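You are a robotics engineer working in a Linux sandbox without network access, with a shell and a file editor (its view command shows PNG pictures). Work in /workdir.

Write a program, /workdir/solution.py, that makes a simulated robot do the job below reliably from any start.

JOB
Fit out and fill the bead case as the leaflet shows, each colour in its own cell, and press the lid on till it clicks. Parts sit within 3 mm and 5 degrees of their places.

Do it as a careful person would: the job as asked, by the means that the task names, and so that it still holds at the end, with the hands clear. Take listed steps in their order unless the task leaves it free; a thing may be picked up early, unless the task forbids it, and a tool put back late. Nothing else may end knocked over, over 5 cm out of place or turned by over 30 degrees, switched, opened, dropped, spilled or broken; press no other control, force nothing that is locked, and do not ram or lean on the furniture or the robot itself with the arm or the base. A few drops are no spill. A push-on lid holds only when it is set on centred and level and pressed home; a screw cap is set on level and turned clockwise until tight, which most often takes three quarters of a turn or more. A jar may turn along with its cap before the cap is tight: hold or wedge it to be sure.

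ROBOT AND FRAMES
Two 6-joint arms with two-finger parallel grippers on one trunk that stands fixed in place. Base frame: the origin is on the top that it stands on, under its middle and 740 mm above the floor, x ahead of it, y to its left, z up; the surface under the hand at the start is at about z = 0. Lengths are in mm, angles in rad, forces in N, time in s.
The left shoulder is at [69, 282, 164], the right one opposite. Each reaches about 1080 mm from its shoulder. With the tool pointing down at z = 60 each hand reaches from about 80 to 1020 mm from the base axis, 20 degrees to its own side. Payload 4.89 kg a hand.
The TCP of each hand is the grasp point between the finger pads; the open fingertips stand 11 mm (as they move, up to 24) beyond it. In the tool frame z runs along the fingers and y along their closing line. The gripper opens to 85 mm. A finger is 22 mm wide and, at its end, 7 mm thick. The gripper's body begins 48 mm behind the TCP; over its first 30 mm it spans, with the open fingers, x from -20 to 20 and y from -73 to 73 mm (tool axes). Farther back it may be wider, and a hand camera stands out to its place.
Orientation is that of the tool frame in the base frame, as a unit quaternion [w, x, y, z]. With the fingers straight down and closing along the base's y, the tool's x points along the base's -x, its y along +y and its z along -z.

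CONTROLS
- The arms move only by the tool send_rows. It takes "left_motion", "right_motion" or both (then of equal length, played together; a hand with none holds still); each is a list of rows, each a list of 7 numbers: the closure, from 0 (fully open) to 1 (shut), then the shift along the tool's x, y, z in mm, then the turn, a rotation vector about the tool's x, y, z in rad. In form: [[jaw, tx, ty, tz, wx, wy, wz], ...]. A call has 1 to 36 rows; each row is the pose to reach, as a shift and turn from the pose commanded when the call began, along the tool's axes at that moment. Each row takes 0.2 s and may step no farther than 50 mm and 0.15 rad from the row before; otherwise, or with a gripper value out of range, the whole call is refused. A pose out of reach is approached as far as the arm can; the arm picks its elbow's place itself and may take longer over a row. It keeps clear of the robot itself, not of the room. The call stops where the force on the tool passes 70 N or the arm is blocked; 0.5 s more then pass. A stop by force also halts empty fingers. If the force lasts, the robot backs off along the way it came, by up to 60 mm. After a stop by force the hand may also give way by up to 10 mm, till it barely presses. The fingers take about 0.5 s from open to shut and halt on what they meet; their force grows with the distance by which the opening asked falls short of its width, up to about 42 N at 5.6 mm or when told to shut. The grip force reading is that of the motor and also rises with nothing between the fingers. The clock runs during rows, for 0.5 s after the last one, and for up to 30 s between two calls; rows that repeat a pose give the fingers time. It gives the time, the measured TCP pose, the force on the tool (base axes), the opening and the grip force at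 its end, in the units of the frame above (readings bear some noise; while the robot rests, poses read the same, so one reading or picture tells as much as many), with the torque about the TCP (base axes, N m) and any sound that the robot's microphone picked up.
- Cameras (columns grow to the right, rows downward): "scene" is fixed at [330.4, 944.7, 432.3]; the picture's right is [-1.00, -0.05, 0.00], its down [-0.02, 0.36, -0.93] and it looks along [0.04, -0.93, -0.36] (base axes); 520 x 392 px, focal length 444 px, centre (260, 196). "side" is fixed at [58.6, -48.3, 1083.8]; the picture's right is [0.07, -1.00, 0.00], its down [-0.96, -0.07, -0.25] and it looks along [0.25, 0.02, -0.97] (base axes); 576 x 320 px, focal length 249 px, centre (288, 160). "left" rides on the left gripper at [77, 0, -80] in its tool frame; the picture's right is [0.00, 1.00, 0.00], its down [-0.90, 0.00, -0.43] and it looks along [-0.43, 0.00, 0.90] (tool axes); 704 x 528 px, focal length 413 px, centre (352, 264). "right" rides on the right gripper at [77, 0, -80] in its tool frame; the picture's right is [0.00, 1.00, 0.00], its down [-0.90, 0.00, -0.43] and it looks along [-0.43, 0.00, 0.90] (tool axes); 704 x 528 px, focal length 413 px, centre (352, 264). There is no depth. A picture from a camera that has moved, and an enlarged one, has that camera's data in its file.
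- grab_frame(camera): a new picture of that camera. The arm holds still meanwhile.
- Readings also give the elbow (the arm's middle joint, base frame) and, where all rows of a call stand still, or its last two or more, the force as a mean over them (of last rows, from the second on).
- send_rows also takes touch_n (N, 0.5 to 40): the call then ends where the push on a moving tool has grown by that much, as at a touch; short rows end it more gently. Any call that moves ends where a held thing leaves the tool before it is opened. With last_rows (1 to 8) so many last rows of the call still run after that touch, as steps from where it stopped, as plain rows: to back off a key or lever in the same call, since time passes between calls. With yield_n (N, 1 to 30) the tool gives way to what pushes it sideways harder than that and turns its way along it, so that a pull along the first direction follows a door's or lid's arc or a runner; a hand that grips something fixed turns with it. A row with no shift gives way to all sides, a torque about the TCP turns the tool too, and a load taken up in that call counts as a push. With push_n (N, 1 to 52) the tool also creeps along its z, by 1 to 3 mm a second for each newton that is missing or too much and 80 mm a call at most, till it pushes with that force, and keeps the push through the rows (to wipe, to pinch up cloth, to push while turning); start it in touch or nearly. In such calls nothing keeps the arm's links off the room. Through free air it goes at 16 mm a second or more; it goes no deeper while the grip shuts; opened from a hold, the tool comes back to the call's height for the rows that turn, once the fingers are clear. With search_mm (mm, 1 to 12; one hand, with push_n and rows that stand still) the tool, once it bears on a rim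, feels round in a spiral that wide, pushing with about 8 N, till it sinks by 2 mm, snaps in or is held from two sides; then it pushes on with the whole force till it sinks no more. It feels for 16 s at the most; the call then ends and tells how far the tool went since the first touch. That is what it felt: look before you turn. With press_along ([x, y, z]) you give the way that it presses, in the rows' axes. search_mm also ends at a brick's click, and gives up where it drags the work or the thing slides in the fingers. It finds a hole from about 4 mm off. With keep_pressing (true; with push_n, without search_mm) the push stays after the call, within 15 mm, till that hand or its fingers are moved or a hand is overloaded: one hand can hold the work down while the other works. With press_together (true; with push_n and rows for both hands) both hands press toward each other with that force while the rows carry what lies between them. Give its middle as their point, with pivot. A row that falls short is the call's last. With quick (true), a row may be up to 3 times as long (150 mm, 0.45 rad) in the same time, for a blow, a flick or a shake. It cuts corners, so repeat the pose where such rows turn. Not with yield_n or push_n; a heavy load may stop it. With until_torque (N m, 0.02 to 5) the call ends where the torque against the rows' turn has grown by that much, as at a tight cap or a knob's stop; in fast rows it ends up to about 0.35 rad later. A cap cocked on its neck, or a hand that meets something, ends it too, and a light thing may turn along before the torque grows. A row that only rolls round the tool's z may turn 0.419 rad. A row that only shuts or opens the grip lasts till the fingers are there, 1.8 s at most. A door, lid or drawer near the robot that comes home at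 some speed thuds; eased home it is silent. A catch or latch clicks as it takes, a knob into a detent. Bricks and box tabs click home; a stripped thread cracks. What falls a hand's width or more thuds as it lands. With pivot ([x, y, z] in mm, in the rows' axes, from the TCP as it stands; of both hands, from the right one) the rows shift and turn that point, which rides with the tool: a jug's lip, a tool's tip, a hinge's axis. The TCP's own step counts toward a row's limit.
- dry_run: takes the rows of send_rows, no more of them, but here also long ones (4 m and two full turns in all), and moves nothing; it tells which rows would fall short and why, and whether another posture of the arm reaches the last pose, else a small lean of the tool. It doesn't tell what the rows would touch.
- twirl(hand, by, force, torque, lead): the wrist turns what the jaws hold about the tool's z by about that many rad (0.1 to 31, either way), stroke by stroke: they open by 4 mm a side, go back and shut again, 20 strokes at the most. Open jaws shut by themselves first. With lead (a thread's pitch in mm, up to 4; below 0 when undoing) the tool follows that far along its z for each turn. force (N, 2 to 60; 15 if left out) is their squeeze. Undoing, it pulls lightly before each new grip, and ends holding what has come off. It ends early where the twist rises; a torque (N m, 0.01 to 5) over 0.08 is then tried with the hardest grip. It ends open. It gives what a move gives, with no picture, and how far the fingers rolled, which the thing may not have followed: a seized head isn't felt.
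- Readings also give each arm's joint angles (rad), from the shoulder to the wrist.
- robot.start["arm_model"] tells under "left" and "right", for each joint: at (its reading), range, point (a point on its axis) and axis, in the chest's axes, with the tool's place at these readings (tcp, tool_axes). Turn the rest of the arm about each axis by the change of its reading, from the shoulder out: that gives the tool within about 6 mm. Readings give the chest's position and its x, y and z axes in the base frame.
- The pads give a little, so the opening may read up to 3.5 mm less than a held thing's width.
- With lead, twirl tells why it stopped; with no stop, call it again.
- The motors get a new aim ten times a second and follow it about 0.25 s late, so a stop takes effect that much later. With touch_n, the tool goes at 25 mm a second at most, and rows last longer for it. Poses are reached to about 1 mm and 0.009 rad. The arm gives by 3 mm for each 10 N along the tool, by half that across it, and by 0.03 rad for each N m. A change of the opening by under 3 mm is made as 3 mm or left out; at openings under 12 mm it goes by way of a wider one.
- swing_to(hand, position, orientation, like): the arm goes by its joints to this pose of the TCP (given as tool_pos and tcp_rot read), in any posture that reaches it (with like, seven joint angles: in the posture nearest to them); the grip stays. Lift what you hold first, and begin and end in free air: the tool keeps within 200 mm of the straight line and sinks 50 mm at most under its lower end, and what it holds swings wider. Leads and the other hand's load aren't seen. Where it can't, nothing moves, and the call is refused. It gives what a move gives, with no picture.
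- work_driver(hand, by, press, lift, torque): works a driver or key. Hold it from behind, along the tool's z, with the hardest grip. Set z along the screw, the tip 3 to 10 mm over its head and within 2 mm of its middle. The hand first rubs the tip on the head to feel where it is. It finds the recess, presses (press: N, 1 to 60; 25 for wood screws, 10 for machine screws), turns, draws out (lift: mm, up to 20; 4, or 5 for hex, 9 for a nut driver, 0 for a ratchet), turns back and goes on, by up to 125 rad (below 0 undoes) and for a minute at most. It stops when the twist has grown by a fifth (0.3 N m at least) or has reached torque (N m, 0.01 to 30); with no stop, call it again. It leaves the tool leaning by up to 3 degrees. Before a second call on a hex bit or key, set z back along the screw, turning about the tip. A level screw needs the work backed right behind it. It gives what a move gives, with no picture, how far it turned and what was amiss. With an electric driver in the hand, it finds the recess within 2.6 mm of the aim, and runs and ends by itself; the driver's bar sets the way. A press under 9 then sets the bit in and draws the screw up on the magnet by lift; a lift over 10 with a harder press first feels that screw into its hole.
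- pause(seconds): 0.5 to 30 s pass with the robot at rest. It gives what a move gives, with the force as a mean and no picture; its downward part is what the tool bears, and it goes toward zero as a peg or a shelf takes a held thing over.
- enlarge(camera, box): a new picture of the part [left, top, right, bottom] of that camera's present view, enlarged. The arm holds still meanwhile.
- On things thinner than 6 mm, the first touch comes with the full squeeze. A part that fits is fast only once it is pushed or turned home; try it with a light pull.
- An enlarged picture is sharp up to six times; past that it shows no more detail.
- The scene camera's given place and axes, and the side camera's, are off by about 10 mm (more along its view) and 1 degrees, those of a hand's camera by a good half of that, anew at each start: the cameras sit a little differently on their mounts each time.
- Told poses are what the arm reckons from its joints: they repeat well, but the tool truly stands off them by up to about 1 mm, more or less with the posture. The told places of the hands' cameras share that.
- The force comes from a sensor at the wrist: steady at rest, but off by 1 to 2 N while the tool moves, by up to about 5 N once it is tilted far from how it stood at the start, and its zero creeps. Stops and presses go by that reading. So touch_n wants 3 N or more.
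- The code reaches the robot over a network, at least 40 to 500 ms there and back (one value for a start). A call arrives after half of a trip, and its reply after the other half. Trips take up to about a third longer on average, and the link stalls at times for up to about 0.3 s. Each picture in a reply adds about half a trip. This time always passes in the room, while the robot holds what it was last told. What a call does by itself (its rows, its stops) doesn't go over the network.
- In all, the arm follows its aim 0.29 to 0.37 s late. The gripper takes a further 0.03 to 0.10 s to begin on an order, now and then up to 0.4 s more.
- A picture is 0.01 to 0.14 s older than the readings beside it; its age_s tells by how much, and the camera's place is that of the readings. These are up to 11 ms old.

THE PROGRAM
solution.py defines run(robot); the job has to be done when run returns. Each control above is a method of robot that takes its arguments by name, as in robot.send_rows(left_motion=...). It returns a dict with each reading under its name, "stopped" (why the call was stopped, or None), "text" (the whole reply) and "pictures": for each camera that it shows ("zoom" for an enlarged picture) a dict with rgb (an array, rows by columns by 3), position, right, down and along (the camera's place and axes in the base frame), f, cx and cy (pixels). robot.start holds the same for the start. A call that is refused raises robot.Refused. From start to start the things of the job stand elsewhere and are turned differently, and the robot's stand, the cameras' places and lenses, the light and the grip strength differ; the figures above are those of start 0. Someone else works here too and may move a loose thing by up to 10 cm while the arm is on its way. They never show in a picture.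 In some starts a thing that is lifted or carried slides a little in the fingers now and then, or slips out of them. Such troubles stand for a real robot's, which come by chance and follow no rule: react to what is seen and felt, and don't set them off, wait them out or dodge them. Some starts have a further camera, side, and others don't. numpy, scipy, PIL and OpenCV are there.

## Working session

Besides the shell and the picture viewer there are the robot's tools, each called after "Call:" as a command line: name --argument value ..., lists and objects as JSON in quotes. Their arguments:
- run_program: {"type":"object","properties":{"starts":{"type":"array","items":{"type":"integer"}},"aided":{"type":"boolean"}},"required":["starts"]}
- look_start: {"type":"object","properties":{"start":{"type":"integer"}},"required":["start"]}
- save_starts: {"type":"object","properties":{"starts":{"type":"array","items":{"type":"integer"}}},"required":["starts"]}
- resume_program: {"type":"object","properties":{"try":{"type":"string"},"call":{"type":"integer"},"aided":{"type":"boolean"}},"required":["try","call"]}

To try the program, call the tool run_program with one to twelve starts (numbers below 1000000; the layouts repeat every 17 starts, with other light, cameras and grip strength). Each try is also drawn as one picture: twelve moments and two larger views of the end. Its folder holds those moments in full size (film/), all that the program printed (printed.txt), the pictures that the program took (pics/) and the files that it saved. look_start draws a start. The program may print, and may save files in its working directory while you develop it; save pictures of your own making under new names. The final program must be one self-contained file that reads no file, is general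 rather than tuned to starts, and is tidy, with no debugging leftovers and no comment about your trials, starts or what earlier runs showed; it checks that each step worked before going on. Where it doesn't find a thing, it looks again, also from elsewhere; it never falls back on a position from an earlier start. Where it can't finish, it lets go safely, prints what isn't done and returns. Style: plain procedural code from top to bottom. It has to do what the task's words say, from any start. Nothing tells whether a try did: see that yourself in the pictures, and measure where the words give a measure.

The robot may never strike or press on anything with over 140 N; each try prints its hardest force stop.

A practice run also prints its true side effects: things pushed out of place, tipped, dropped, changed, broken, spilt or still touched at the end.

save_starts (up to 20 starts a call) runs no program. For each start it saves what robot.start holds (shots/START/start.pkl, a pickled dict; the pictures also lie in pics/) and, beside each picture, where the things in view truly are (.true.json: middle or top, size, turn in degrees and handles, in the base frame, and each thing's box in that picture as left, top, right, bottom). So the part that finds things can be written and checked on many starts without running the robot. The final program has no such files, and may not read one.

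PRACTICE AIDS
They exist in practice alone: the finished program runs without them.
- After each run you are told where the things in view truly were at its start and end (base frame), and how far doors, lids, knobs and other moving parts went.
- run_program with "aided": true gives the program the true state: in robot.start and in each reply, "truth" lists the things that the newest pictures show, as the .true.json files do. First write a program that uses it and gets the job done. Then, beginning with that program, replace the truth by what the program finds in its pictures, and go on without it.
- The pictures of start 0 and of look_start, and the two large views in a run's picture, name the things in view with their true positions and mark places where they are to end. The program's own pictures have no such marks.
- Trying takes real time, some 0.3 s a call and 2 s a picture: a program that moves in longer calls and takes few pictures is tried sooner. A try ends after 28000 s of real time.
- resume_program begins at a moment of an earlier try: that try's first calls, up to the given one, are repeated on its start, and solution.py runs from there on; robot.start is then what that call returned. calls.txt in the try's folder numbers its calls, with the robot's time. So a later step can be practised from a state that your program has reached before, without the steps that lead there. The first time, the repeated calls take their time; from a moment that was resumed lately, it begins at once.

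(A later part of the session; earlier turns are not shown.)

```bash
cd /workdir; df -h . | tail -1; mkdir -p src; cat > src/10_head.py <<'EOF'
"""Fit out and fill the bead case as its leaflet shows, then press the lid on.

Lengths are in mm.  A hand's pose is [x, y, z, yaw, pitch, roll] with the angles in degrees;
at zero angles the fingers point down and close along y.  A thing's pose has the same form.
The case's own x runs along it to the right and its y from the label to the ribbed back wall.
"""
import cv2
import numpy as np
from scipy.ndimage import map_coordinates
from scipy.optimize import least_squares, linear_sum_assignment
from scipy.spatial.transform import Rotation

HANDS = ("left", "right")
SIDE = {"left": 1, "right": -1}
OTHER = {"left": "right", "right": "left"}
DOWN = np.diag([-1.0, 1.0, -1.0])
UP = np.array([0.0, 0.0, 1.0, 0.0, 0.0, 0.0])

state = {}


# ---------------------------------------------------------------- geometry

def pose(x, y, z, yaw=0.0, pitch=0.0, roll=0.0):
    return np.array([x, y, z, yaw, pitch, roll], float)


def axes(p):
    a, b, c = np.radians(p[3:6])
    ca, sa, cb, sb, cc, sc = np.cos(a), np.sin(a), np.cos(b), np.sin(b), np.cos(c), np.sin(c)
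    return np.array([[ca * cb, ca * sb * sc - sa * cc, ca * sb * cc + sa * sc],
                     [sa * cb, sa * sb * sc + ca * cc, sa * sb * cc - ca * sc],
                     [-sb, cb * sc, cb * cc]])


def pose_of(position, matrix):
    pitch = np.arctan2(-matrix[2, 0], np.hypot(matrix[0, 0], matrix[1, 0]))
    angles = [np.arctan2(matrix[1, 0], matrix[0, 0]), pitch, np.arctan2(matrix[2, 1], matrix[2, 2])]
    return np.r_[position, np.degrees(angles)]


def to_world(p, points):
    return np.asarray(points, float) @ axes(p).T + p[:3]


def to_local(p, points):
    return (np.asarray(points, float) - p[:3]) @ axes(p)


def compose(a, b):
    return pose_of(to_world(a, b[:3]), axes(a) @ axes(b))


def inverse(p):
    return pose_of(-p[:3] @ axes(p), axes(p).T)


def wrap(angle, period=360.0):
    return (angle + period / 2) % period - period / 2


def apart(a, b):
    return float(np.hypot(a[0] - b[0], a[1] - b[1]))


def backed_off(p, distance):
    return np.r_[to_world(p, [0, 0, distance]), p[3:]]


def tip_reach(opening):
    """How far the fingertips stand beyond the TCP at this opening."""
    return np.interp(opening, [0, 17, 34, 47, 59, 72, 85], [23.8, 24.0, 23.1, 21.5, 19.0, 15.5, 11.0])

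EOF
cat > src/20_arm.py <<'EOF'

# ---------------------------------------------------------------- reach

# Spheres that enclose a hand, in the axes of its pose: x, y, z, radius.
HAND_SPHERES = np.array([[0, 44, 0, 17], [0, -44, 0, 17], [0, 54, 45, 25], [0, -54, 45, 25], [0, 0, 90, 53],
                         [0, 0, 130, 53], [0, 0, 180, 42], [0, 0, 242, 53], [-82, 0, 102, 22]], float)
MAST = [([33, 0, 0], [-2, 0, 78], 33), ([4, 0, 100], [-104, 0, 500], 15)]


def arm_posture(hand, p):
    """Inverse kinematics of the elbow-up arm: its joint angles and joint places, or None."""
    side, turn = SIDE[hand], axes(p)
    base = np.array([60.0, 420.0 * side, 164.0])
    wrist = p[:3] + 242 * turn[:, 2]
    span = apart(wrist, base)
    if span < 140:
        return None
    heading = np.arctan2(wrist[1] - base[1], wrist[0] - base[0]) + side * np.arcsin(134 / span)
    ahead = np.array([np.cos(heading), np.sin(heading), 0])
    across = np.array([-ahead[1], ahead[0], 0])
    link = np.cross(across, turn[:, 2])
    bend = np.linalg.norm(link)
    if bend < 0.3:
        return None
    link /= bend
    middle = wrist - 100 * link
    inner = middle + 127 * side * across
    out, rise = (inner - base) @ ahead, inner[2] - base[2]
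    cos_elbow = (out ** 2 + rise ** 2 - 425 ** 2 - 392 ** 2) / (2 * 425 * 392)
    if abs(cos_elbow) > 0.98:
        return None
    elbow = np.arccos(cos_elbow)
    shoulder = np.arctan2(out, rise) - np.arctan2(392 * np.sin(elbow), 425 + 392 * cos_elbow)
    nod = shoulder + elbow + np.arctan2(link[2], link @ ahead)
    spin = np.arctan2(np.cross(link, turn[:, 0]) @ turn[:, 2], link @ turn[:, 0])
    if elbow > 2.84 or shoulder < -1.6 or not -1.1 < nod < 4.7 or abs(spin) > 3.0:
        return None
    inward = -side * across
    upper = 425 * (np.sin(shoulder) * ahead + [0, 0, np.cos(shoulder)])
    links = [(base * [1, 1, 0], base + [0, 0, 8], 95), (base, base + 139 * inward, 85),
             (base + 138 * inward, base + 138 * inward + upper, 55)]
    return {"yaw": np.degrees(heading + spin), "wrist": [middle, inner], "links": links}


def distance_to_segment(points, a, b):
    a, b = np.asarray(a, float), np.asarray(b, float)
    share = np.clip((points - a) @ (b - a) / max((b - a) @ (b - a), 1e-9), 0, 1)
    return np.linalg.norm(points - a - share[:, None] * (b - a), axis=1)


def clearance(hand, p):
    """The least gap between the hand and the robot's own body, the table's far side and the leaflets."""
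    arm = arm_posture(hand, p)
    if arm is None:
        return -100.0
    points = np.vstack([to_world(p, HAND_SPHERES[:, :3]), arm["wrist"]])
    radii = np.r_[HAND_SPHERES[:, 3], 53, 53]
    gaps = [(distance_to_segment(points, a, b) - radius - radii).min() for a, b, radius in arm["links"] + MAST]
    return float(min(gaps))


def unwound(hand, p):
    """The same pose with the yaw counted the way the wrist has to turn to it."""
    arm = arm_posture(hand, p)
    p = np.array(p, float)
    if arm is not None:
        p[3] = arm["yaw"] + wrap(p[3] - arm["yaw"])
    return p


def steps(start, poses, stride=40.0):
    """Poses along the way, close enough together to be rows."""
    out = []
    for goal in poses:
        change = goal - start
        upright = max(abs(start[4:]).max(), abs(goal[4:]).max()) < 1e-6
        turn = abs(change[3]) / (15.0 if upright else 7.5) + np.abs(change[4:]).sum() / 7.5
        count = int(max(np.linalg.norm(change[:3]) / stride, turn)) + 1
        out += [start + change * (i + 1) / count for i in range(count)]
        start = goal
    return out


def way_clearance(hand, start, poses):
    return min(clearance(hand, p) for p in steps(start, poses))


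def route(hand, start, goal):
    """Poses that lead to the goal, no lower than the lower end, and keep clear of the robot."""
    goal = unwound(hand, goal)
    level = max(start[2], goal[2])
    ways = [[goal]]
    for x, y, z in ((330, 180, level), (330, 180, level + 60), (400, 280, level + 40), (280, 60, level + 40)):
        at = [x, y * SIDE[hand], z]
        leave, arrive = np.r_[at, start[3:]], np.r_[at, goal[3:]]
        ways += [[(leave + arrive) / 2, goal], [leave, arrive, goal],
                 [leave * [1, 1, 1, 1, 0, 0], arrive * [1, 1, 1, 1, 0, 0], goal]]
    enough = min(15.0, clearance(hand, start) - 1, clearance(hand, goal) - 1)
    best = None
    for way in ways:
        gap = way_clearance(hand, start, way)
        if gap >= enough:
            return way
        if best is None or gap > best[0]:
            best = gap, way
    return best[1]


# ---------------------------------------------------------------- motion

def measured(hand):
    reply = state["reply"]
    w, x, y, z = reply[hand + "_tcp_rot"]
    return pose_of(reply[hand + "_tool_pos"], Rotation.from_quat([x, y, z, w]).as_matrix() @ DOWN)


def opening(hand):
    return state["reply"][hand + "_opening"]


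def rows_for(hand, poses):
    """Rows that take the hand from the pose now commanded through these poses."""
    origin = state["commanded"][hand]
    tool = axes(origin) @ DOWN
    closure = float(np.clip(1 - state["jaw"][hand] / 85, 0, 1))
    return [[closure, *((p[:3] - origin[:3]) @ tool),
             *Rotation.from_matrix(tool.T @ axes(p) @ DOWN).as_rotvec()] for p in poses]


def batches(start, poses):
    """Split a row of poses into calls that are short enough and turn by less than half a turn."""
    batch = []
    for p in poses:
        if len(batch) == 36 or (batch and np.abs(p[3:] - start[3:]).sum() > 160):
            yield batch
            start, batch = batch[-1], []
        batch.append(p)
    yield batch


def move(hand, poses, stride=40.0, rest=0, **options):
    """Go straight through the poses.  Returns why the hand stopped early, or None."""
    path = steps(state["at"][hand], poses, stride)
    for batch in batches(state["at"][hand], path + path[-1:] * rest):
        reply = state["robot"].send_rows(**{hand + "_motion": rows_for(hand, batch)}, **options)
        state["reply"] = reply
        trace("move", hand, batch[-1], reply)
        now = measured(hand)
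        if reply["stopped"]:
            fine = steps(state["at"][hand], batch, 0.5)
            misses = [np.linalg.norm(p[:3] - now[:3]) + np.abs(wrap(p[3:] - now[3:])).sum() * 0.2 for p in fine]
            reached = fine[int(np.argmin(misses))]
            state["at"][hand] = reached
            state["commanded"][hand] = reached if min(misses) < 3 else now
            return reply["stopped"]
        state["at"][hand] = state["commanded"][hand] = batch[-1]
    return None


def settle(hand, goal):
    """Go to a pose in free air and take out what the arm falls short of it."""
    stop = move(hand, [goal], rest=1)
    for _ in range(2):
        now = measured(hand)
        error = compose(inverse(goal), now)
        if stop or (np.abs(error[:3]).max() < 0.55 and np.abs(error[3:]).max() < 0.35):
            break
        state["commanded"][hand] = now
        stop = move(hand, [goal], rest=1)
    return stop


def travel(hand, goal, stride=40.0):
    """Go to a pose above the things on the table, rising first and sinking last."""
    start = state["at"][hand]
    goal = unwound(hand, goal)
    way = route(hand, start, goal)
    return move(hand, way, stride, rest=1)


def grip(hand, width):
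    state["jaw"][hand] = width
    return move(hand, [state["at"][hand]], rest=2)


def in_reach(hand, poses):
    """Ask the robot whether it could go through these poses."""
    rows = rows_for(hand, steps(state["at"][hand], poses, 150.0)[::1])
    keep = sorted(set(np.linspace(0, len(rows) - 1, min(len(rows), 36)).round().astype(int)))
    try:
        return "short" not in state["robot"].dry_run(**{hand + "_motion": [rows[i] for i in keep]})["text"]
    except state["robot"].Refused:
        return False


def park(hand):
    goal = pose(430, 430 * SIDE[hand], 330)
    if np.abs(state["at"][hand] - goal).max() > 1:
        rise = max(0.0, 200 - state["at"][hand][2]) if state["at"][hand][0] > 250 else 0
        if rise:
            move(hand, [state["at"][hand] + UP * rise])
        travel(hand, goal)

EOF
cat > src/dev_trace.py <<'EOF'

# ---- development only
import pickle
LOG = []
_f = None
def note(*a):
    global _f
    if _f is None:
        _f = open("trace.txt", "w")
    print(*[np.round(x, 1).tolist() if isinstance(x, np.ndarray) else (round(float(x), 2) if isinstance(x, (float, np.floating)) else x) for x in a], file=_f, flush=True)
def trace(kind, hand, p, reply):
    extra = [l for l in reply["text"].split("\n") if not l.startswith(("left_", "right_", "left j", "right j", "chest", "time_s"))]
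    note("   ", reply["time_s"], hand[0], p, "err", measured(hand)[:3] - p[:3], "F", reply[hand + "_contact_force"], "op", reply[hand + "_opening"], reply[hand + "_grasp_force"], *extra)
def keep(tag, hand, picture, reply, **more):
    ok, png = cv2.imencode(".png", picture["rgb"][..., ::-1], [cv2.IMWRITE_PNG_COMPRESSION, 1])
    LOG.append(dict(tag=tag, hand=hand, pic={k: v for k, v in picture.items() if k != "rgb"}, png=png, truth=reply.get("truth"),
                    read={k: v for k, v in state["reply"].items() if k not in ("pictures", "truth", "text")}, **more))
    note("  pic", len(LOG) - 1, tag, hand)
def dump():
    pickle.dump(LOG, open("log.pkl", "wb"))

EOF
cat > src/aided_main.py <<'EOF'

def snap(hand, tag, **more):
    r = state["robot"].grab_frame(camera=hand)
    keep(tag, hand, r["pictures"][hand], r, **more)
    t = r["truth"]
    return t["things"] if isinstance(t, dict) else t

def tpose(t):
    return pose(t["centre"][0], t["centre"][1], t["centre"][2], t["yaw"])

def nearest(things, name, p):
    c = [t for t in things if t["name"] == name]
    return min(c, key=lambda t: np.linalg.norm(np.array(t["centre"]) - p[:3])) if c else None

def aim(target, yaw, pitch, dist, roll=0.0, lift=0.15):
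    p = pose(0, 0, 0, yaw, pitch, roll); R = axes(p)
    along = R @ [0.43, 0, -0.903]; down = R @ [0.903, 0, 0.43]
    p[:3] = np.array(target) - along * dist + down * dist * lift - R @ [-77, 0, 80]
    return p

def report(hand, name, things, tag):
    t = nearest(things, name, measured(hand))
    if t: note("HELD", tag, name, to_local(measured(hand), t["centre"]), "yaw", wrap(t["yaw"] - measured(hand)[3]), "tilt", t["tilt"], t["centre"])

def pot_grasps(hand, c, z):
    out = []
    for pitch in (0, -20, 20, -35, 35, -50, 50):
        for yaw in range(-180, 180, 15):
            g = pose(c[0], c[1], z, yaw, pitch); g = backed_off(g, tip_reach(33) - 9 - (4 if pitch else 0)); g[2] += 0 if not pitch else -5
            g = unwound(hand, g)
            gap = min(clearance(hand, g), clearance(hand, g + UP * 12), clearance(hand, backed_off(g, 60)))
            if gap > 0:
                out.append((abs(pitch) + (15 if pitch else 0) + abs(yaw) * 0.05 + max(0, 25 - gap) * 1.5, g))
    return [g for _, g in sorted(out, key=lambda a: a[0])]

def run(robot):
    state.update(robot=robot, reply=robot.start, jaw={h: 85 for h in HANDS})
    state["commanded"] = {h: measured(h) for h in HANDS}
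    state["at"] = {h: measured(h) * [1, 1, 1, 0, 0, 0] for h in HANDS}
    try:
        job(robot)
    except Exception:
        import traceback; traceback.print_exc(); note(traceback.format_exc())
    dump()

def job(robot):
    t = robot.start["truth"]; T = t["things"] if isinstance(t, dict) else t
    for h in HANDS:
        move(h, [state["at"][h] * [1, 1, 0, 1, 1, 1] + UP * 345])
    for h in HANDS: park(h)
    case = tpose(nearest(T, "bead case", np.zeros(3))); case[2] = 0
    seen = list(T)
    for h in ("right", "left"):
        s = SIDE[h]
        for p in [pose(440, 300 * s, 340, 0, 20), pose(440, 60 * s, 340, 0, 20), pose(300, 40 * s, 340, 0, 30), pose(330, 230 * s, 330, 0, 40), pose(340, 230 * s, 190, 0, 60)]:
            travel(h, p); seen += snap(h, "survey")
        for yaw, pitch, dist in [(0, 25, 300), (0, -15, 260), (-80, 0, 240), (-150, 5, 260), (-80, 35, 250), (70, 0, 240)]:
            travel(h, aim([case[0], case[1], 40], yaw * s, pitch, dist)); snap(h, "cal")
        if h == "right": park(h)
    things = {}
    for t in seen: things[(t["name"], round(t["centre"][0] / 8), round(t["centre"][1] / 8))] = t
    T = list(things.values())
    h = "left"
    def look_case(h):
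        t = nearest(snap(h, "case"), "bead case", np.zeros(3)); c = tpose(t); c[2] = 0
        return c
    travel("right", aim([case[0], case[1], 75], 70, -25, 340))
    for name, slots in (("long divider", [(0, 17), (0, -34)]), ("short divider", [(-45, 13.1), (0, 13.1), (45, 13.1)])):
        for t, slot in zip([t for t in T if t["name"] == name], slots):
            d = tpose(t); long = name[0] == "l"
            note("==", name, d)
            goal = compose(case, pose(slot[0], slot[1], 18, 0 if long else 90))
            best = None
            for flip in (0, 180):
                for gflip in ((0, 180) if long else (0,)):
                    off = (-10 if flip == 0 else 10) if long else -21.5
                    g = pose(off, 0, 15 - 15 + 23.9, flip)
                    a, b = compose(d, g), compose(compose(goal, pose(0, 0, 0, gflip)), g)
                    gap = min(clearance(h, a), clearance(h, b), 30) - 0.05 * (abs(wrap(a[3])) + abs(wrap(b[3])))
                    if best is None or gap > best[0]: best = gap, g, gflip
            _, g, gflip = best
            state["jaw"][h] = 24
            travel(h, compose(d, g) + UP * 80)
            d = tpose(nearest(snap(h, "hover " + name), name, d))
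            a = unwound(h, compose(d, g))
            settle(h, a + UP * 25); move(h, [a], touch_n=8); grip(h, 0)
            move(h, [a + UP * 20], stride=8); move(h, [a + UP * 65])
            report(h, name, snap(h, "lifted " + name), "lifted")
            b = unwound(h, compose(compose(goal, pose(0, 0, 0, gflip)), g))
            travel(h, b + UP * 60)
            th = snap(h, "over " + name); report(h, name, th, "over"); snap("right", "watch " + name)
            t2 = nearest(th, "bead case", np.zeros(3))
            if t2: case = tpose(t2); case[2] = 0
            goal = compose(case, pose(slot[0], slot[1], 18, 0 if long else 90))
            b = unwound(h, compose(compose(goal, pose(0, 0, 0, gflip)), g))
            settle(h, b + UP * 54)
            stop = move(h, [b - UP * 2], stride=4, touch_n=10)
            note("INSERT", name, "left", measured(h)[2] - b[2])
            grip(h, 14); move(h, [b + UP * 80]); report(h, name, snap(h, "placed " + name), "placed")
    park("right")
    pots = [t for t in T if t["name"] == "bead pot"]
    note("pots", len(pots))
    cells = [(-22.5, 43), (22.5, 43), (-68, 43), (68, 43), (-68, -8.5), (-22.5, -8.5), (22.5, -8.5), (68, -8.5)]
    for t, cell in zip(pots, cells):
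        c = tpose(t); note("== pot", c, cell)
        h = "left" if c[1] > -20 else "right"
        park(OTHER[h])
        while True:
            for k, g in enumerate(pot_grasps(h, c, 42)):
                if in_reach(h, route(h, state["at"][h], backed_off(g, 60)) + [g, g + UP * 12]): break
            else:
                note("NO GRASP"); g = None; break
            note("grasp", k, g, clearance(h, g))
            state["jaw"][h] = 52
            travel(h, backed_off(g, 60))
            t2 = nearest(snap(h, "hover pot"), "bead pot", c)
            if apart(tpose(t2), c) > 3:
                note("MOVED", c, t2["centre"]); c = tpose(t2); continue
            move(h, [g], touch_n=8); grip(h, 0); snap(h, "gripped pot")
            move(h, [g + UP * 12], stride=8)
            if g[4] == 0: break
            move(h, [backed_off(g, 60) + UP * 25])
            for spot in [(x, y * SIDE[h]) for x in (220, 260, 180, 300) for y in (150, 190, 110, 230)]:
                ok = all(np.linalg.norm(np.maximum(np.abs(to_local(tpose(o), [spot[0], spot[1], 0])[:2]) - np.array(o["size"][:2]) / 2, 0)) > 45 for o in T)
                if ok: break
            rel = compose(inverse(pose(c[0], c[1], 0, g[3])), g)
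            e = unwound(h, compose(pose(spot[0], spot[1], 0, 0 if g[4] > 0 else -90 * SIDE[h]), rel))
            travel(h, e + UP * 62); move(h, [e - UP * 3], stride=5, touch_n=4); grip(h, 52); move(h, [backed_off(e, 70)])
            c = pose(spot[0], spot[1], 21)
        if g is None: continue
        move(h, [g + UP * 65]); report(h, "bead pot", snap(h, "lifted pot"), "lifted")
        corner = cell[1] > 0
        yaw = min((wrap(case[3] + k) for k in (0, 180)), key=lambda a: abs(wrap(a + 30 * SIDE[h])))
        b = pose(*to_world(case, [cell[0], cell[1], g[2] + 3]), yaw)
        travel(h, b + UP * 60)
        th = snap(h, "over pot"); report(h, "bead pot", th, "over")
        settle(h, b + UP * 54)
        if corner: move(h, [b + UP * (53 - 36)], stride=4, touch_n=5)
        else: move(h, [b - UP * 2], stride=4, touch_n=5)
        grip(h, 38); move(h, [b + UP * 80]); th = snap(h, "placed pot")
        t2 = nearest(th, "bead pot", b); note("POT", cell, to_local(case, t2["centre"]), t2["tilt"])
    c = tpose(nearest(T, "clip box", np.zeros(3))); h = "left" if c[1] > -20 else "right"; park(OTHER[h]); note("== clip", c)
    gs = [compose(c, pose(0, 0, 20 - 10 + 24, f)) for f in (0, 180)]
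    g = unwound(h, max(gs, key=lambda g: clearance(h, g))); note(g, clearance(h, g))
    state["jaw"][h] = 40
    travel(h, g + UP * 80); snap(h, "hover clip"); settle(h, g + UP * 25); move(h, [g], touch_n=8); grip(h, 0); move(h, [g + UP * 65])
    report(h, "clip box", snap(h, "lifted clip"), "lifted")
    yaw = min((wrap(case[3] + k) for k in (0, 180)), key=lambda a: abs(wrap(a + 30 * SIDE[h])))
    b = pose(*to_world(case, [0, -54.5, g[2] + 3]), yaw)
    travel(h, b + UP * 60); report(h, "clip box", snap(h, "over clip"), "over"); settle(h, b + UP * 54)
    move(h, [b + UP * 20], stride=4, touch_n=5); grip(h, 26); move(h, [b + UP * 80])
    t2 = nearest(snap(h, "placed clip"), "clip box", b); note("CLIP", to_local(case, t2["centre"]), t2["tilt"], wrap(t2["yaw"] - case[3], 180))
    travel(h, aim([case[0], case[1], 40], yaw, 25, 260)); snap(h, "filled")
    c = tpose(nearest(T, "case lid", np.zeros(3))); h = "right"; park("left"); note("== lid", c)
    gs = [compose(c, pose(0, 0, 19 - 16 + 24, f)) for f in (0, 180)]
    g = unwound(h, min(gs, key=lambda g: abs(wrap(g[3] - 20)))); note(g, clearance(h, g))
    state["jaw"][h] = 40
    travel(h, g + UP * 90); snap(h, "hover lid"); settle(h, g + UP * 25); move(h, [g], touch_n=8); grip(h, 0); move(h, [g + UP * 65])
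    report(h, "case lid", snap(h, "lifted lid"), "lifted")
    yaw = min((wrap(case[3] + k) for k in (0, 180)), key=lambda a: abs(wrap(a + 30 * SIDE[h])))
    b = pose(*to_world(case, [0, 0, g[2] + 44]), yaw)
    travel(h, b + UP * 22); report(h, "case lid", snap(h, "over lid"), "over"); settle(h, b + UP * 14)
    move(h, [b - UP * 3], stride=2, touch_n=5); note("LID touch", measured(h)[2] - b[2])
    for i in range(7):
        move(h, [state["at"][h] - UP * 2], rest=1); note("LID", measured(h)[2] - b[2])
    move(h, [b]); grip(h, 40); move(h, [b + UP * 80]); t2 = nearest(snap(h, "placed lid"), "case lid", b); note("LID", to_local(case, t2["centre"]), t2["tilt"])
    park(h)
EOF
cat src/10_head.py src/20_arm.py src/dev_trace.py src/aided_main.py > solution.py; python3 -c "import solution"
```

```text
/dev/vda        252G  1.8G   80G   3% /
```

Call:
run_program --starts '[0,5]' --aided true

```text
start 0: the program ran to its end; ended at 81 s after 54 calls; force stops 0; side effects: none; picture: runs/009_start0/film.png
truly, at the start (base frame, mm): bead case middle [312.0, 92.0, 26.0], turned -90.0 degrees; long divider middle [466.0, 330.0, 19.0], turned -84.0 degrees; long divider middle [433.0, 327.0, 19.0], turned -84.0 degrees; short divider middle [334.0, 315.0, 19.0], turned -84.0 degrees; short divider middle [367.0, 319.0, 19.0], turned -84.0 degrees; short divider middle [400.0, 323.0, 19.0], turned -84.0 degrees; bead pot middle [243.0, -83.0, 21.0], turned -36.0 degrees; bead pot middle [438.0, 51.0, 21.0], turned -8.0 degrees; bead pot middle [113.0, 104.0, 21.0], turned -166.0 degrees; bead pot middle [125.0, -151.0, 21.0], turned 176.0 degrees; bead pot middle [208.0, 402.0, 21.0], turned 128.0 degrees; bead pot middle [163.0, -10.0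, 21.0], turned -161.0 degrees; bead pot middle [464.0, -30.0, 21.0], turned 177.0 degrees; bead pot middle [160.0, 319.0, 21.0], turned -61.0 degrees; clip box middle [164.0, 248.0, 20.0], turned -15.0 degrees; case lid middle [393.0, -203.0, 19.0], turned -77.0 degrees
truly, at the end (base frame, mm): bead case middle [312.0, 92.0, 26.0], turned -90.0 degrees; long divider middle [466.0, 330.0, 19.0], turned -84.0 degrees; long divider middle [433.0, 327.0, 19.0], turned -84.0 degrees; short divider middle [334.0, 315.0, 19.0], turned -84.0 degrees; short divider middle [367.0, 319.0, 19.0], turned -84.0 degrees; short divider middle [400.0, 323.0, 19.0], turned -84.0 degrees; bead pot middle [243.0, -83.0, 21.0], turned -36.0 degrees; bead pot middle [438.0, 51.0, 21.0], turned -8.0 degrees; bead pot middle [113.0, 104.0, 21.0], turned -166.0 degrees; bead pot middle [125.0, -151.0, 21.0], turned 176.0 degrees; bead pot middle [208.0, 402.0, 21.0], turned 128.0 degrees; bead pot middle [163.0, -10.0, 21.0], turned -161.0 degrees; bead pot middle [464.0, -30.0, 21.0], turned 177.0 degrees; bead pot middle [160.0, 319.0, 21.0], turned -61.0 degrees; clip box middle [164.0, 248.0, 20.0], turned -15.0 degrees; case lid middle [393.0, -203.0, 19.0], turned -77.0 degrees
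Traceback (most recent call last):
  File "solution.py", line 338, in run
    job(robot)
    ~~~^^^^^^^
  File "solution.py", line 380, in job
    travel(h, compose(d, g) + UP * 80)
    ~~~~~~^^^^^^^^^^^^^^^^^^^^^^^^^^^^
  File "solution.py", line 251, in travel
    return move(hand, way, stride, rest=1)
  File "solution.py", line 218, in move
    reply = state["robot"].send_rows(**{hand + "_motion": rows_for(hand, batch)}, **options)
Refused: row 1 steps farther than a row can; nothing moved

start 5: the program ran to its end; ended at 93 s after 62 calls; force stops 0; side effects: kc long is still touched; picture: runs/009_start5/film.png
truly, at the start (base frame, mm): bead case middle [271.0, 49.0, 26.0], turned -88.0 degrees; long divider middle [397.0, 315.0, 19.0], turned -92.0 degrees; long divider middle [364.0, 316.0, 19.0], turned -92.0 degrees; short divider middle [265.0, 319.0, 19.0], turned -92.0 degrees; short divider middle [298.0, 318.0, 19.0], turned -92.0 degrees; short divider middle [331.0, 317.0, 19.0], turned -92.0 degrees; bead pot middle [78.0, -157.0, 21.0], turned -91.0 degrees; bead pot middle [336.0, -92.0, 21.0], turned -5.0 degrees; bead pot middle [150.0, 240.0, 21.0], turned 93.0 degrees; bead pot middle [143.0, -70.0, 21.0], turned 109.0 degrees; bead pot middle [67.0, 280.0, 21.0], turned 88.0 degrees; bead pot middle [269.0, -171.0, 21.0], turned -56.0 degrees; bead pot middle [398.0, 116.0, 21.0], turned -112.0 degrees; bead pot middle [473.0, 388.0, 21.0], turned 148.0 degrees; clip box middle [135.0, 60.0, 20.0], turned 112.0 degrees; case lid middle [302.0, -319.0, 19.0], turned 177.0 degrees
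truly, at the end (base frame, mm): bead case middle [271.0, 49.0, 26.0], turned -88.0 degrees; long divider middle [397.0, 315.0, 84.0], turned -92.0 degrees; long divider middle [364.0, 316.0, 19.0], turned -92.0 degrees; short divider middle [265.0, 319.0, 19.0], turned -92.0 degrees; short divider middle [298.0, 318.0, 19.0], turned -92.0 degrees; short divider middle [331.0, 317.0, 19.0], turned -92.0 degrees; bead pot middle [78.0, -157.0, 21.0], turned -91.0 degrees; bead pot middle [336.0, -92.0, 21.0], turned -5.0 degrees; bead pot middle [150.0, 240.0, 21.0], turned 93.0 degrees; bead pot middle [143.0, -70.0, 21.0], turned 109.0 degrees; bead pot middle [67.0, 280.0, 21.0], turned 88.0 degrees; bead pot middle [269.0, -171.0, 21.0], turned -56.0 degrees; bead pot middle [398.0, 116.0, 21.0], turned -112.0 degrees; bead pot middle [473.0, 388.0, 21.0], turned 148.0 degrees; clip box middle [135.0, 60.0, 20.0], turned 112.0 degrees; case lid middle [302.0, -319.0, 19.0], turned 177.0 degrees
Traceback (most recent call last):
  File "solution.py", line 338, in run
    job(robot)
    ~~~^^^^^^^
  File "solution.py", line 387, in job
    travel(h, b + UP * 60)
    ~~~~~~^^^^^^^^^^^^^^^^
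  File "solution.py", line 251, in travel
    return move(hand, way, stride, rest=1)
  File "solution.py", line 218, in move
    reply = state["robot"].send_rows(**{hand + "_motion": rows_for(hand, batch)}, **options)
Refused: row 1 steps farther than a row can; nothing moved
```

```bash
cd /workdir; python3 - <<'EOF'
s=open('src/20_arm.py').read()
s=s.replace("""        upright = max(abs(start[4:]).max(), abs(goal[4:]).max()) < 1e-6
        turn = abs(change[3]) / (15.0 if upright else 7.5) + np.abs(change[4:]).sum() / 7.5
        count = int(max(np.linalg.norm(change[:3]) / stride, turn)) + 1
""","""        count = int(max(np.linalg.norm(change[:3]) / stride, np.abs(change[3:]).sum() / 7.5)) + 1
""")
open('src/20_arm.py','w').write(s)
EOF
cat src/10_head.py src/20_arm.py src/dev_trace.py src/aided_main.py > solution.py; python3 -c "import solution"
```

```text
(no output)
```

Call:
run_program --starts '[5]' --aided true

```text
start 5: the program ran to its end; ended at 398 s after 267 calls; force stops 0; side effects: none; picture: runs/010_start5/film.png
truly, at the start (base frame, mm): bead case middle [271.0, 49.0, 26.0], turned -88.0 degrees; long divider middle [397.0, 315.0, 19.0], turned -92.0 degrees; long divider middle [364.0, 316.0, 19.0], turned -92.0 degrees; short divider middle [265.0, 319.0, 19.0], turned -92.0 degrees; short divider middle [298.0, 318.0, 19.0], turned -92.0 degrees; short divider middle [331.0, 317.0, 19.0], turned -92.0 degrees; bead pot middle [78.0, -157.0, 21.0], turned -91.0 degrees; bead pot middle [336.0, -92.0, 21.0], turned -5.0 degrees; bead pot middle [150.0, 240.0, 21.0], turned 93.0 degrees; bead pot middle [143.0, -70.0, 21.0], turned 109.0 degrees; bead pot middle [67.0, 280.0, 21.0], turned 88.0 degrees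; bead pot middle [269.0, -171.0, 21.0], turned -56.0 degrees; bead pot middle [398.0, 116.0, 21.0], turned -112.0 degrees; bead pot middle [473.0, 388.0, 21.0], turned 148.0 degrees; clip box middle [135.0, 60.0, 20.0], turned 112.0 degrees; case lid middle [302.0, -319.0, 19.0], turned 177.0 degrees
truly, at the end (base frame, mm): bead case middle [270.0, 47.0, 26.0], turned -88.0 degrees; long divider middle [287.0, 47.0, 19.0], turned 92.0 degrees; long divider middle [236.0, 46.0, 19.0], turned 92.0 degrees; short divider middle [264.0, 320.0, 19.0], turned -92.0 degrees; short divider middle [283.0, 47.0, 19.0], turned 2.0 degrees; short divider middle [284.0, 2.0, 19.0], turned 2.0 degrees; bead pot middle [313.0, 73.0, 25.0], turned 1.0 degrees; bead pot middle [314.0, 26.0, 25.0], turned 83.0 degrees; bead pot middle [311.0, 115.0, 25.0], turned 63.0 degrees; bead pot middle [315.0, -19.0, 25.0], turned -160.0 degrees; bead pot middle [373.0, 173.0, 21.0], turned 73.0 degrees; bead pot middle [269.0, -171.0, 21.0], turned -56.0 degrees; bead pot middle [402.0, 110.0, 21.0], turned -117.0 degrees; bead pot middle [473.0, 388.0, 21.0], turned 148.0 degrees; clip box middle [135.0, 60.0, 20.0], turned 112.0 degrees; case lid middle [302.0, -319.0, 19.0], turned 177.0 degrees
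Traceback (most recent call last):
  File "solution.py", line 336, in run
    job(robot)
    ~~~^^^^^^^
  File "solution.py", line 432, in job
    settle(h, b + UP * 54)
    ~~~~~~^^^^^^^^^^^^^^^^
  File "solution.py", line 240, in settle
    stop = move(hand, [goal], rest=1)
  File "solution.py", line 216, in move
    reply = state["robot"].send_rows(**{hand + "_motion": rows_for(hand, batch)}, **options)
Refused: row 1 steps farther than a row can; nothing moved
```

```bash
cd /workdir; grep -v "^    \|  pic" runs/010_start5/trace.txt | cut -c1-200; grep "stopped\|click\|thud\|sound" runs/010_start5/trace.txt | cut -c1-250; tail -22 runs/010_start5/trace.txt | cut -c1-200
```

```text
== long divider [397.0, 315.0, 19.0, -92.0, 0.0, 0.0]
HELD lifted long divider [10.0, -0.5, -24.0] yaw -179.89 tilt 0 [398.0, 315.0, 84.0]
HELD over long divider [9.6, 0.0, -26.7] yaw -179.94 tilt 1 [289.0, 50.0, 75.0]
INSERT long divider left 3.5
HELD placed long divider [10.4, 0.6, -102.7] yaw -179.95 tilt 0 [288.0, 48.0, 19.0]
== long divider [364.0, 316.0, 19.0, -92.0, 0.0, 0.0]
HELD lifted long divider [10.4, -0.3, -24.8] yaw 179.94 tilt 0 [364.0, 316.0, 84.0]
HELD over long divider [10.3, -0.1, -24.6] yaw 179.73 tilt 0 [238.0, 47.0, 77.0]
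INSERT long divider left 4.2
HELD placed long divider [10.2, -0.9, -103.3] yaw 179.73 tilt 0 [236.0, 46.0, 19.0]
== short divider [265.0, 319.0, 19.0, -92.0, 0.0, 0.0]
HELD lifted short divider [21.1, 0.3, -104.1] yaw 0.27 tilt 0 [265.0, 319.0, 19.0]
HELD over short divider [12.7, 226.2, -98.6] yaw -93.83 tilt 0 [265.0, 319.0, 19.0]
INSERT short divider left -1.5
HELD placed short divider [14.9, 227.9, -101.4] yaw -94.29 tilt 0 [265.0, 319.0, 19.0]
== short divider [298.0, 318.0, 19.0, -92.0, 0.0, 0.0]
HELD lifted short divider [21.3, -0.4, -24.0] yaw 0.27 tilt 0 [297.0, 318.0, 85.0]
HELD over short divider [21.5, 0.0, -24.2] yaw 0.17 tilt 1 [281.0, 47.0, 77.0]
INSERT short divider left 1.7
HELD placed short divider [21.4, -0.7, -102.7] yaw 0.17 tilt 0 [283.0, 47.0, 19.0]
== short divider [331.0, 317.0, 19.0, -92.0, 0.0, 0.0]
HELD lifted short divider [21.1, -0.3, -23.9] yaw -0.06 tilt 0 [330.0, 317.0, 84.0]
HELD over short divider [21.5, -0.4, -24.2] yaw 0.05 tilt 0 [284.0, 2.0, 77.0]
INSERT short divider left 1.0
HELD placed short divider [21.0, -0.1, -103.3] yaw 0.05 tilt 0 [284.0, 2.0, 19.0]
pots 8
== pot [78.0, -157.0, 21.0, -91.0, 0.0, 0.0] (-22.5, 43)
grasp 0 [78.0, -157.0, 56.2, 0.0, 0.0, 0.0] 31.16
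HELD lifted bead pot [1.9, 0.5, -35.5] yaw -91.0 tilt 0 [78.0, -156.0, 86.0]
HELD over bead pot [2.1, 0.5, -35.8] yaw -90.94 tilt 1 [311.0, 74.0, 83.0]
POT (-22.5, 43) [-24.5, 43.9, 25.0] 0
== pot [336.0, -92.0, 21.0, -5.0, 0.0, 0.0] (22.5, 43)
grasp 0 [336.0, -92.0, 56.2, 0.0, 0.0, 0.0] 184.16
HELD lifted bead pot [-0.2, 0.3, -35.7] yaw -6.23 tilt 0 [336.0, -92.0, 86.0]
HELD over bead pot [0.2, -0.2, -35.0] yaw -6.27 tilt 1 [314.0, 26.0, 84.0]
POT (22.5, 43) [22.5, 43.2, 25.0] 0
== pot [150.0, 240.0, 21.0, 93.0, 0.0, 0.0] (-68, 43)
grasp 0 [151.7, 237.0, 46.5, -60.0, 20.0, 0.0] 34.5
grasp 0 [220.0, 190.0, 56.2, -0.0, 0.0, 0.0] 45.12
HELD lifted bead pot [1.3, -0.3, -36.0] yaw 153.23 tilt 1 [221.0, 190.0, 85.0]
HELD over bead pot [1.3, 0.1, -35.3] yaw 152.89 tilt 1 [311.0, 115.0, 83.0]
POT (-68, 43) [-66.5, 43.3, 25.0] 0
== pot [143.0, -70.0, 21.0, 109.0, 0.0, 0.0] (68, 43)
grasp 0 [143.0, -70.0, 56.2, 0.0, 0.0, 0.0] 62.13
HELD lifted bead pot [0.2, -0.3, -36.9] yaw 108.89 tilt 0 [143.0, -70.0, 85.0]
HELD over bead pot [0.5, -0.0, -36.1] yaw 109.05 tilt 0 [315.0, -18.0, 84.0]
POT (68, 43) [67.5, 42.7, 25.0] 0
== pot [67.0, 280.0, 21.0, 88.0, 0.0, 0.0] (-68, -8.5)
grasp 0 [65.5, 274.4, 45.3, 75.0, -35.0, 0.0] 27.24
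grasp 0 [220.0, 190.0, 56.2, -0.0, 0.0, 0.0] 45.12
MOVED [220.0, 190.0, 21.0, 0.0, 0.0, 0.0] [311.0, 115.0, 25.0]
grasp 0 [311.0, 115.0, 56.2, 0.0, 0.0, 0.0] 151.53
HELD lifted bead pot [-82.8, 37.3, -176.5] yaw 2.95 tilt 180 [373.0, 173.0, 21.0]
HELD over bead pot [-38.9, -28.8, -174.1] yaw 90.72 tilt 180 [373.0, 173.0, 21.0]
Traceback (most recent call last):
  File "solution.py", line 336, in run
  File "solution.py", line 432, in job
  File "solution.py", line 240, in settle
  File "solution.py", line 216, in move
Refused: row 1 steps farther than a row can; nothing moved

    108.4 l [287.6, 59.6, 39.9, -88.0, 0.0, 0.0] err [0.1, -0.4, 5.5] F [-0.5, 0.9, 0.8] op 2.8 39.7 stopped in row 15 (left hand): the force on the tool changed by as much as was asked; the commanded pose now lies on the row's line, as far along as 
    142.4 l [235.7, 56.8, 39.9, -88.0, 0.0, 0.0] err [0.1, -0.3, 6.2] F [0.1, 0.9, 0.7] op 2.8 39.3 stopped in row 15 (left hand): the force on the tool changed by as much as was asked; the commanded pose now lies on the row's line, as far along as t
    194.6 l [261.6, 46.7, 39.9, 2.0, 0.0, 0.0] err [0.5, 0.2, 3.7] F [0.5, -0.1, 1.1] op 2.8 39.9 stopped in row 15 (left hand): the force on the tool changed by as much as was asked; the commanded pose now lies on the row's line, as far along as the
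    219.3 l [263.2, 1.7, 39.9, 2.0, 0.0, 0.0] err [-0.2, -0.2, 3.0] F [0.6, 0.5, 0.1] op 2.8 39.5 stopped in row 15 (left hand): the force on the tool changed by as much as was asked; the commanded pose now lies on the row's line, as far along as the
    298.9 l [223.5, 190.0, 43.5, -0.0, 20.0, 0.0] err [0.0, 0.2, 4.6] F [-1.1, -0.9, 1.0] op 33.5 44.7 stopped in row 14 (left hand): the force on the tool changed by as much as was asked; the commanded pose now lies on the row's line, as far along a
    395.8 l [259.1, 114.7, 119.2, -88.0, 0.0, 0.0] err [160.4, 74.1, 75.7] F [0.4, 1.2, -0.9] op 0.0 36.5
  pic 75 over pot left
HELD over bead pot [-38.9, -28.8, -174.1] yaw 90.72 tilt 180 [373.0, 173.0, 21.0]
    397.2 l [259.1, 114.7, 113.2, -88.0, 0.0, 0.0] err [160.5, 74.3, 75.9] F [0.1, 0.5, -1.0] op 0.0 35.7
Traceback (most recent call last):
  File "solution.py", line 336, in run
    job(robot)
    ~~~^^^^^^^
  File "solution.py", line 432, in job
    settle(h, b + UP * 54)
    ~~~~~~^^^^^^^^^^^^^^^^
  File "solution.py", line 240, in settle
    stop = move(hand, [goal], rest=1)
  File "solution.py", line 216, in move
    reply = state["robot"].send_rows(**{hand + "_motion": rows_for(hand, batch)}, **options)
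Refused: row 1 steps farther than a row can; nothing moved
```

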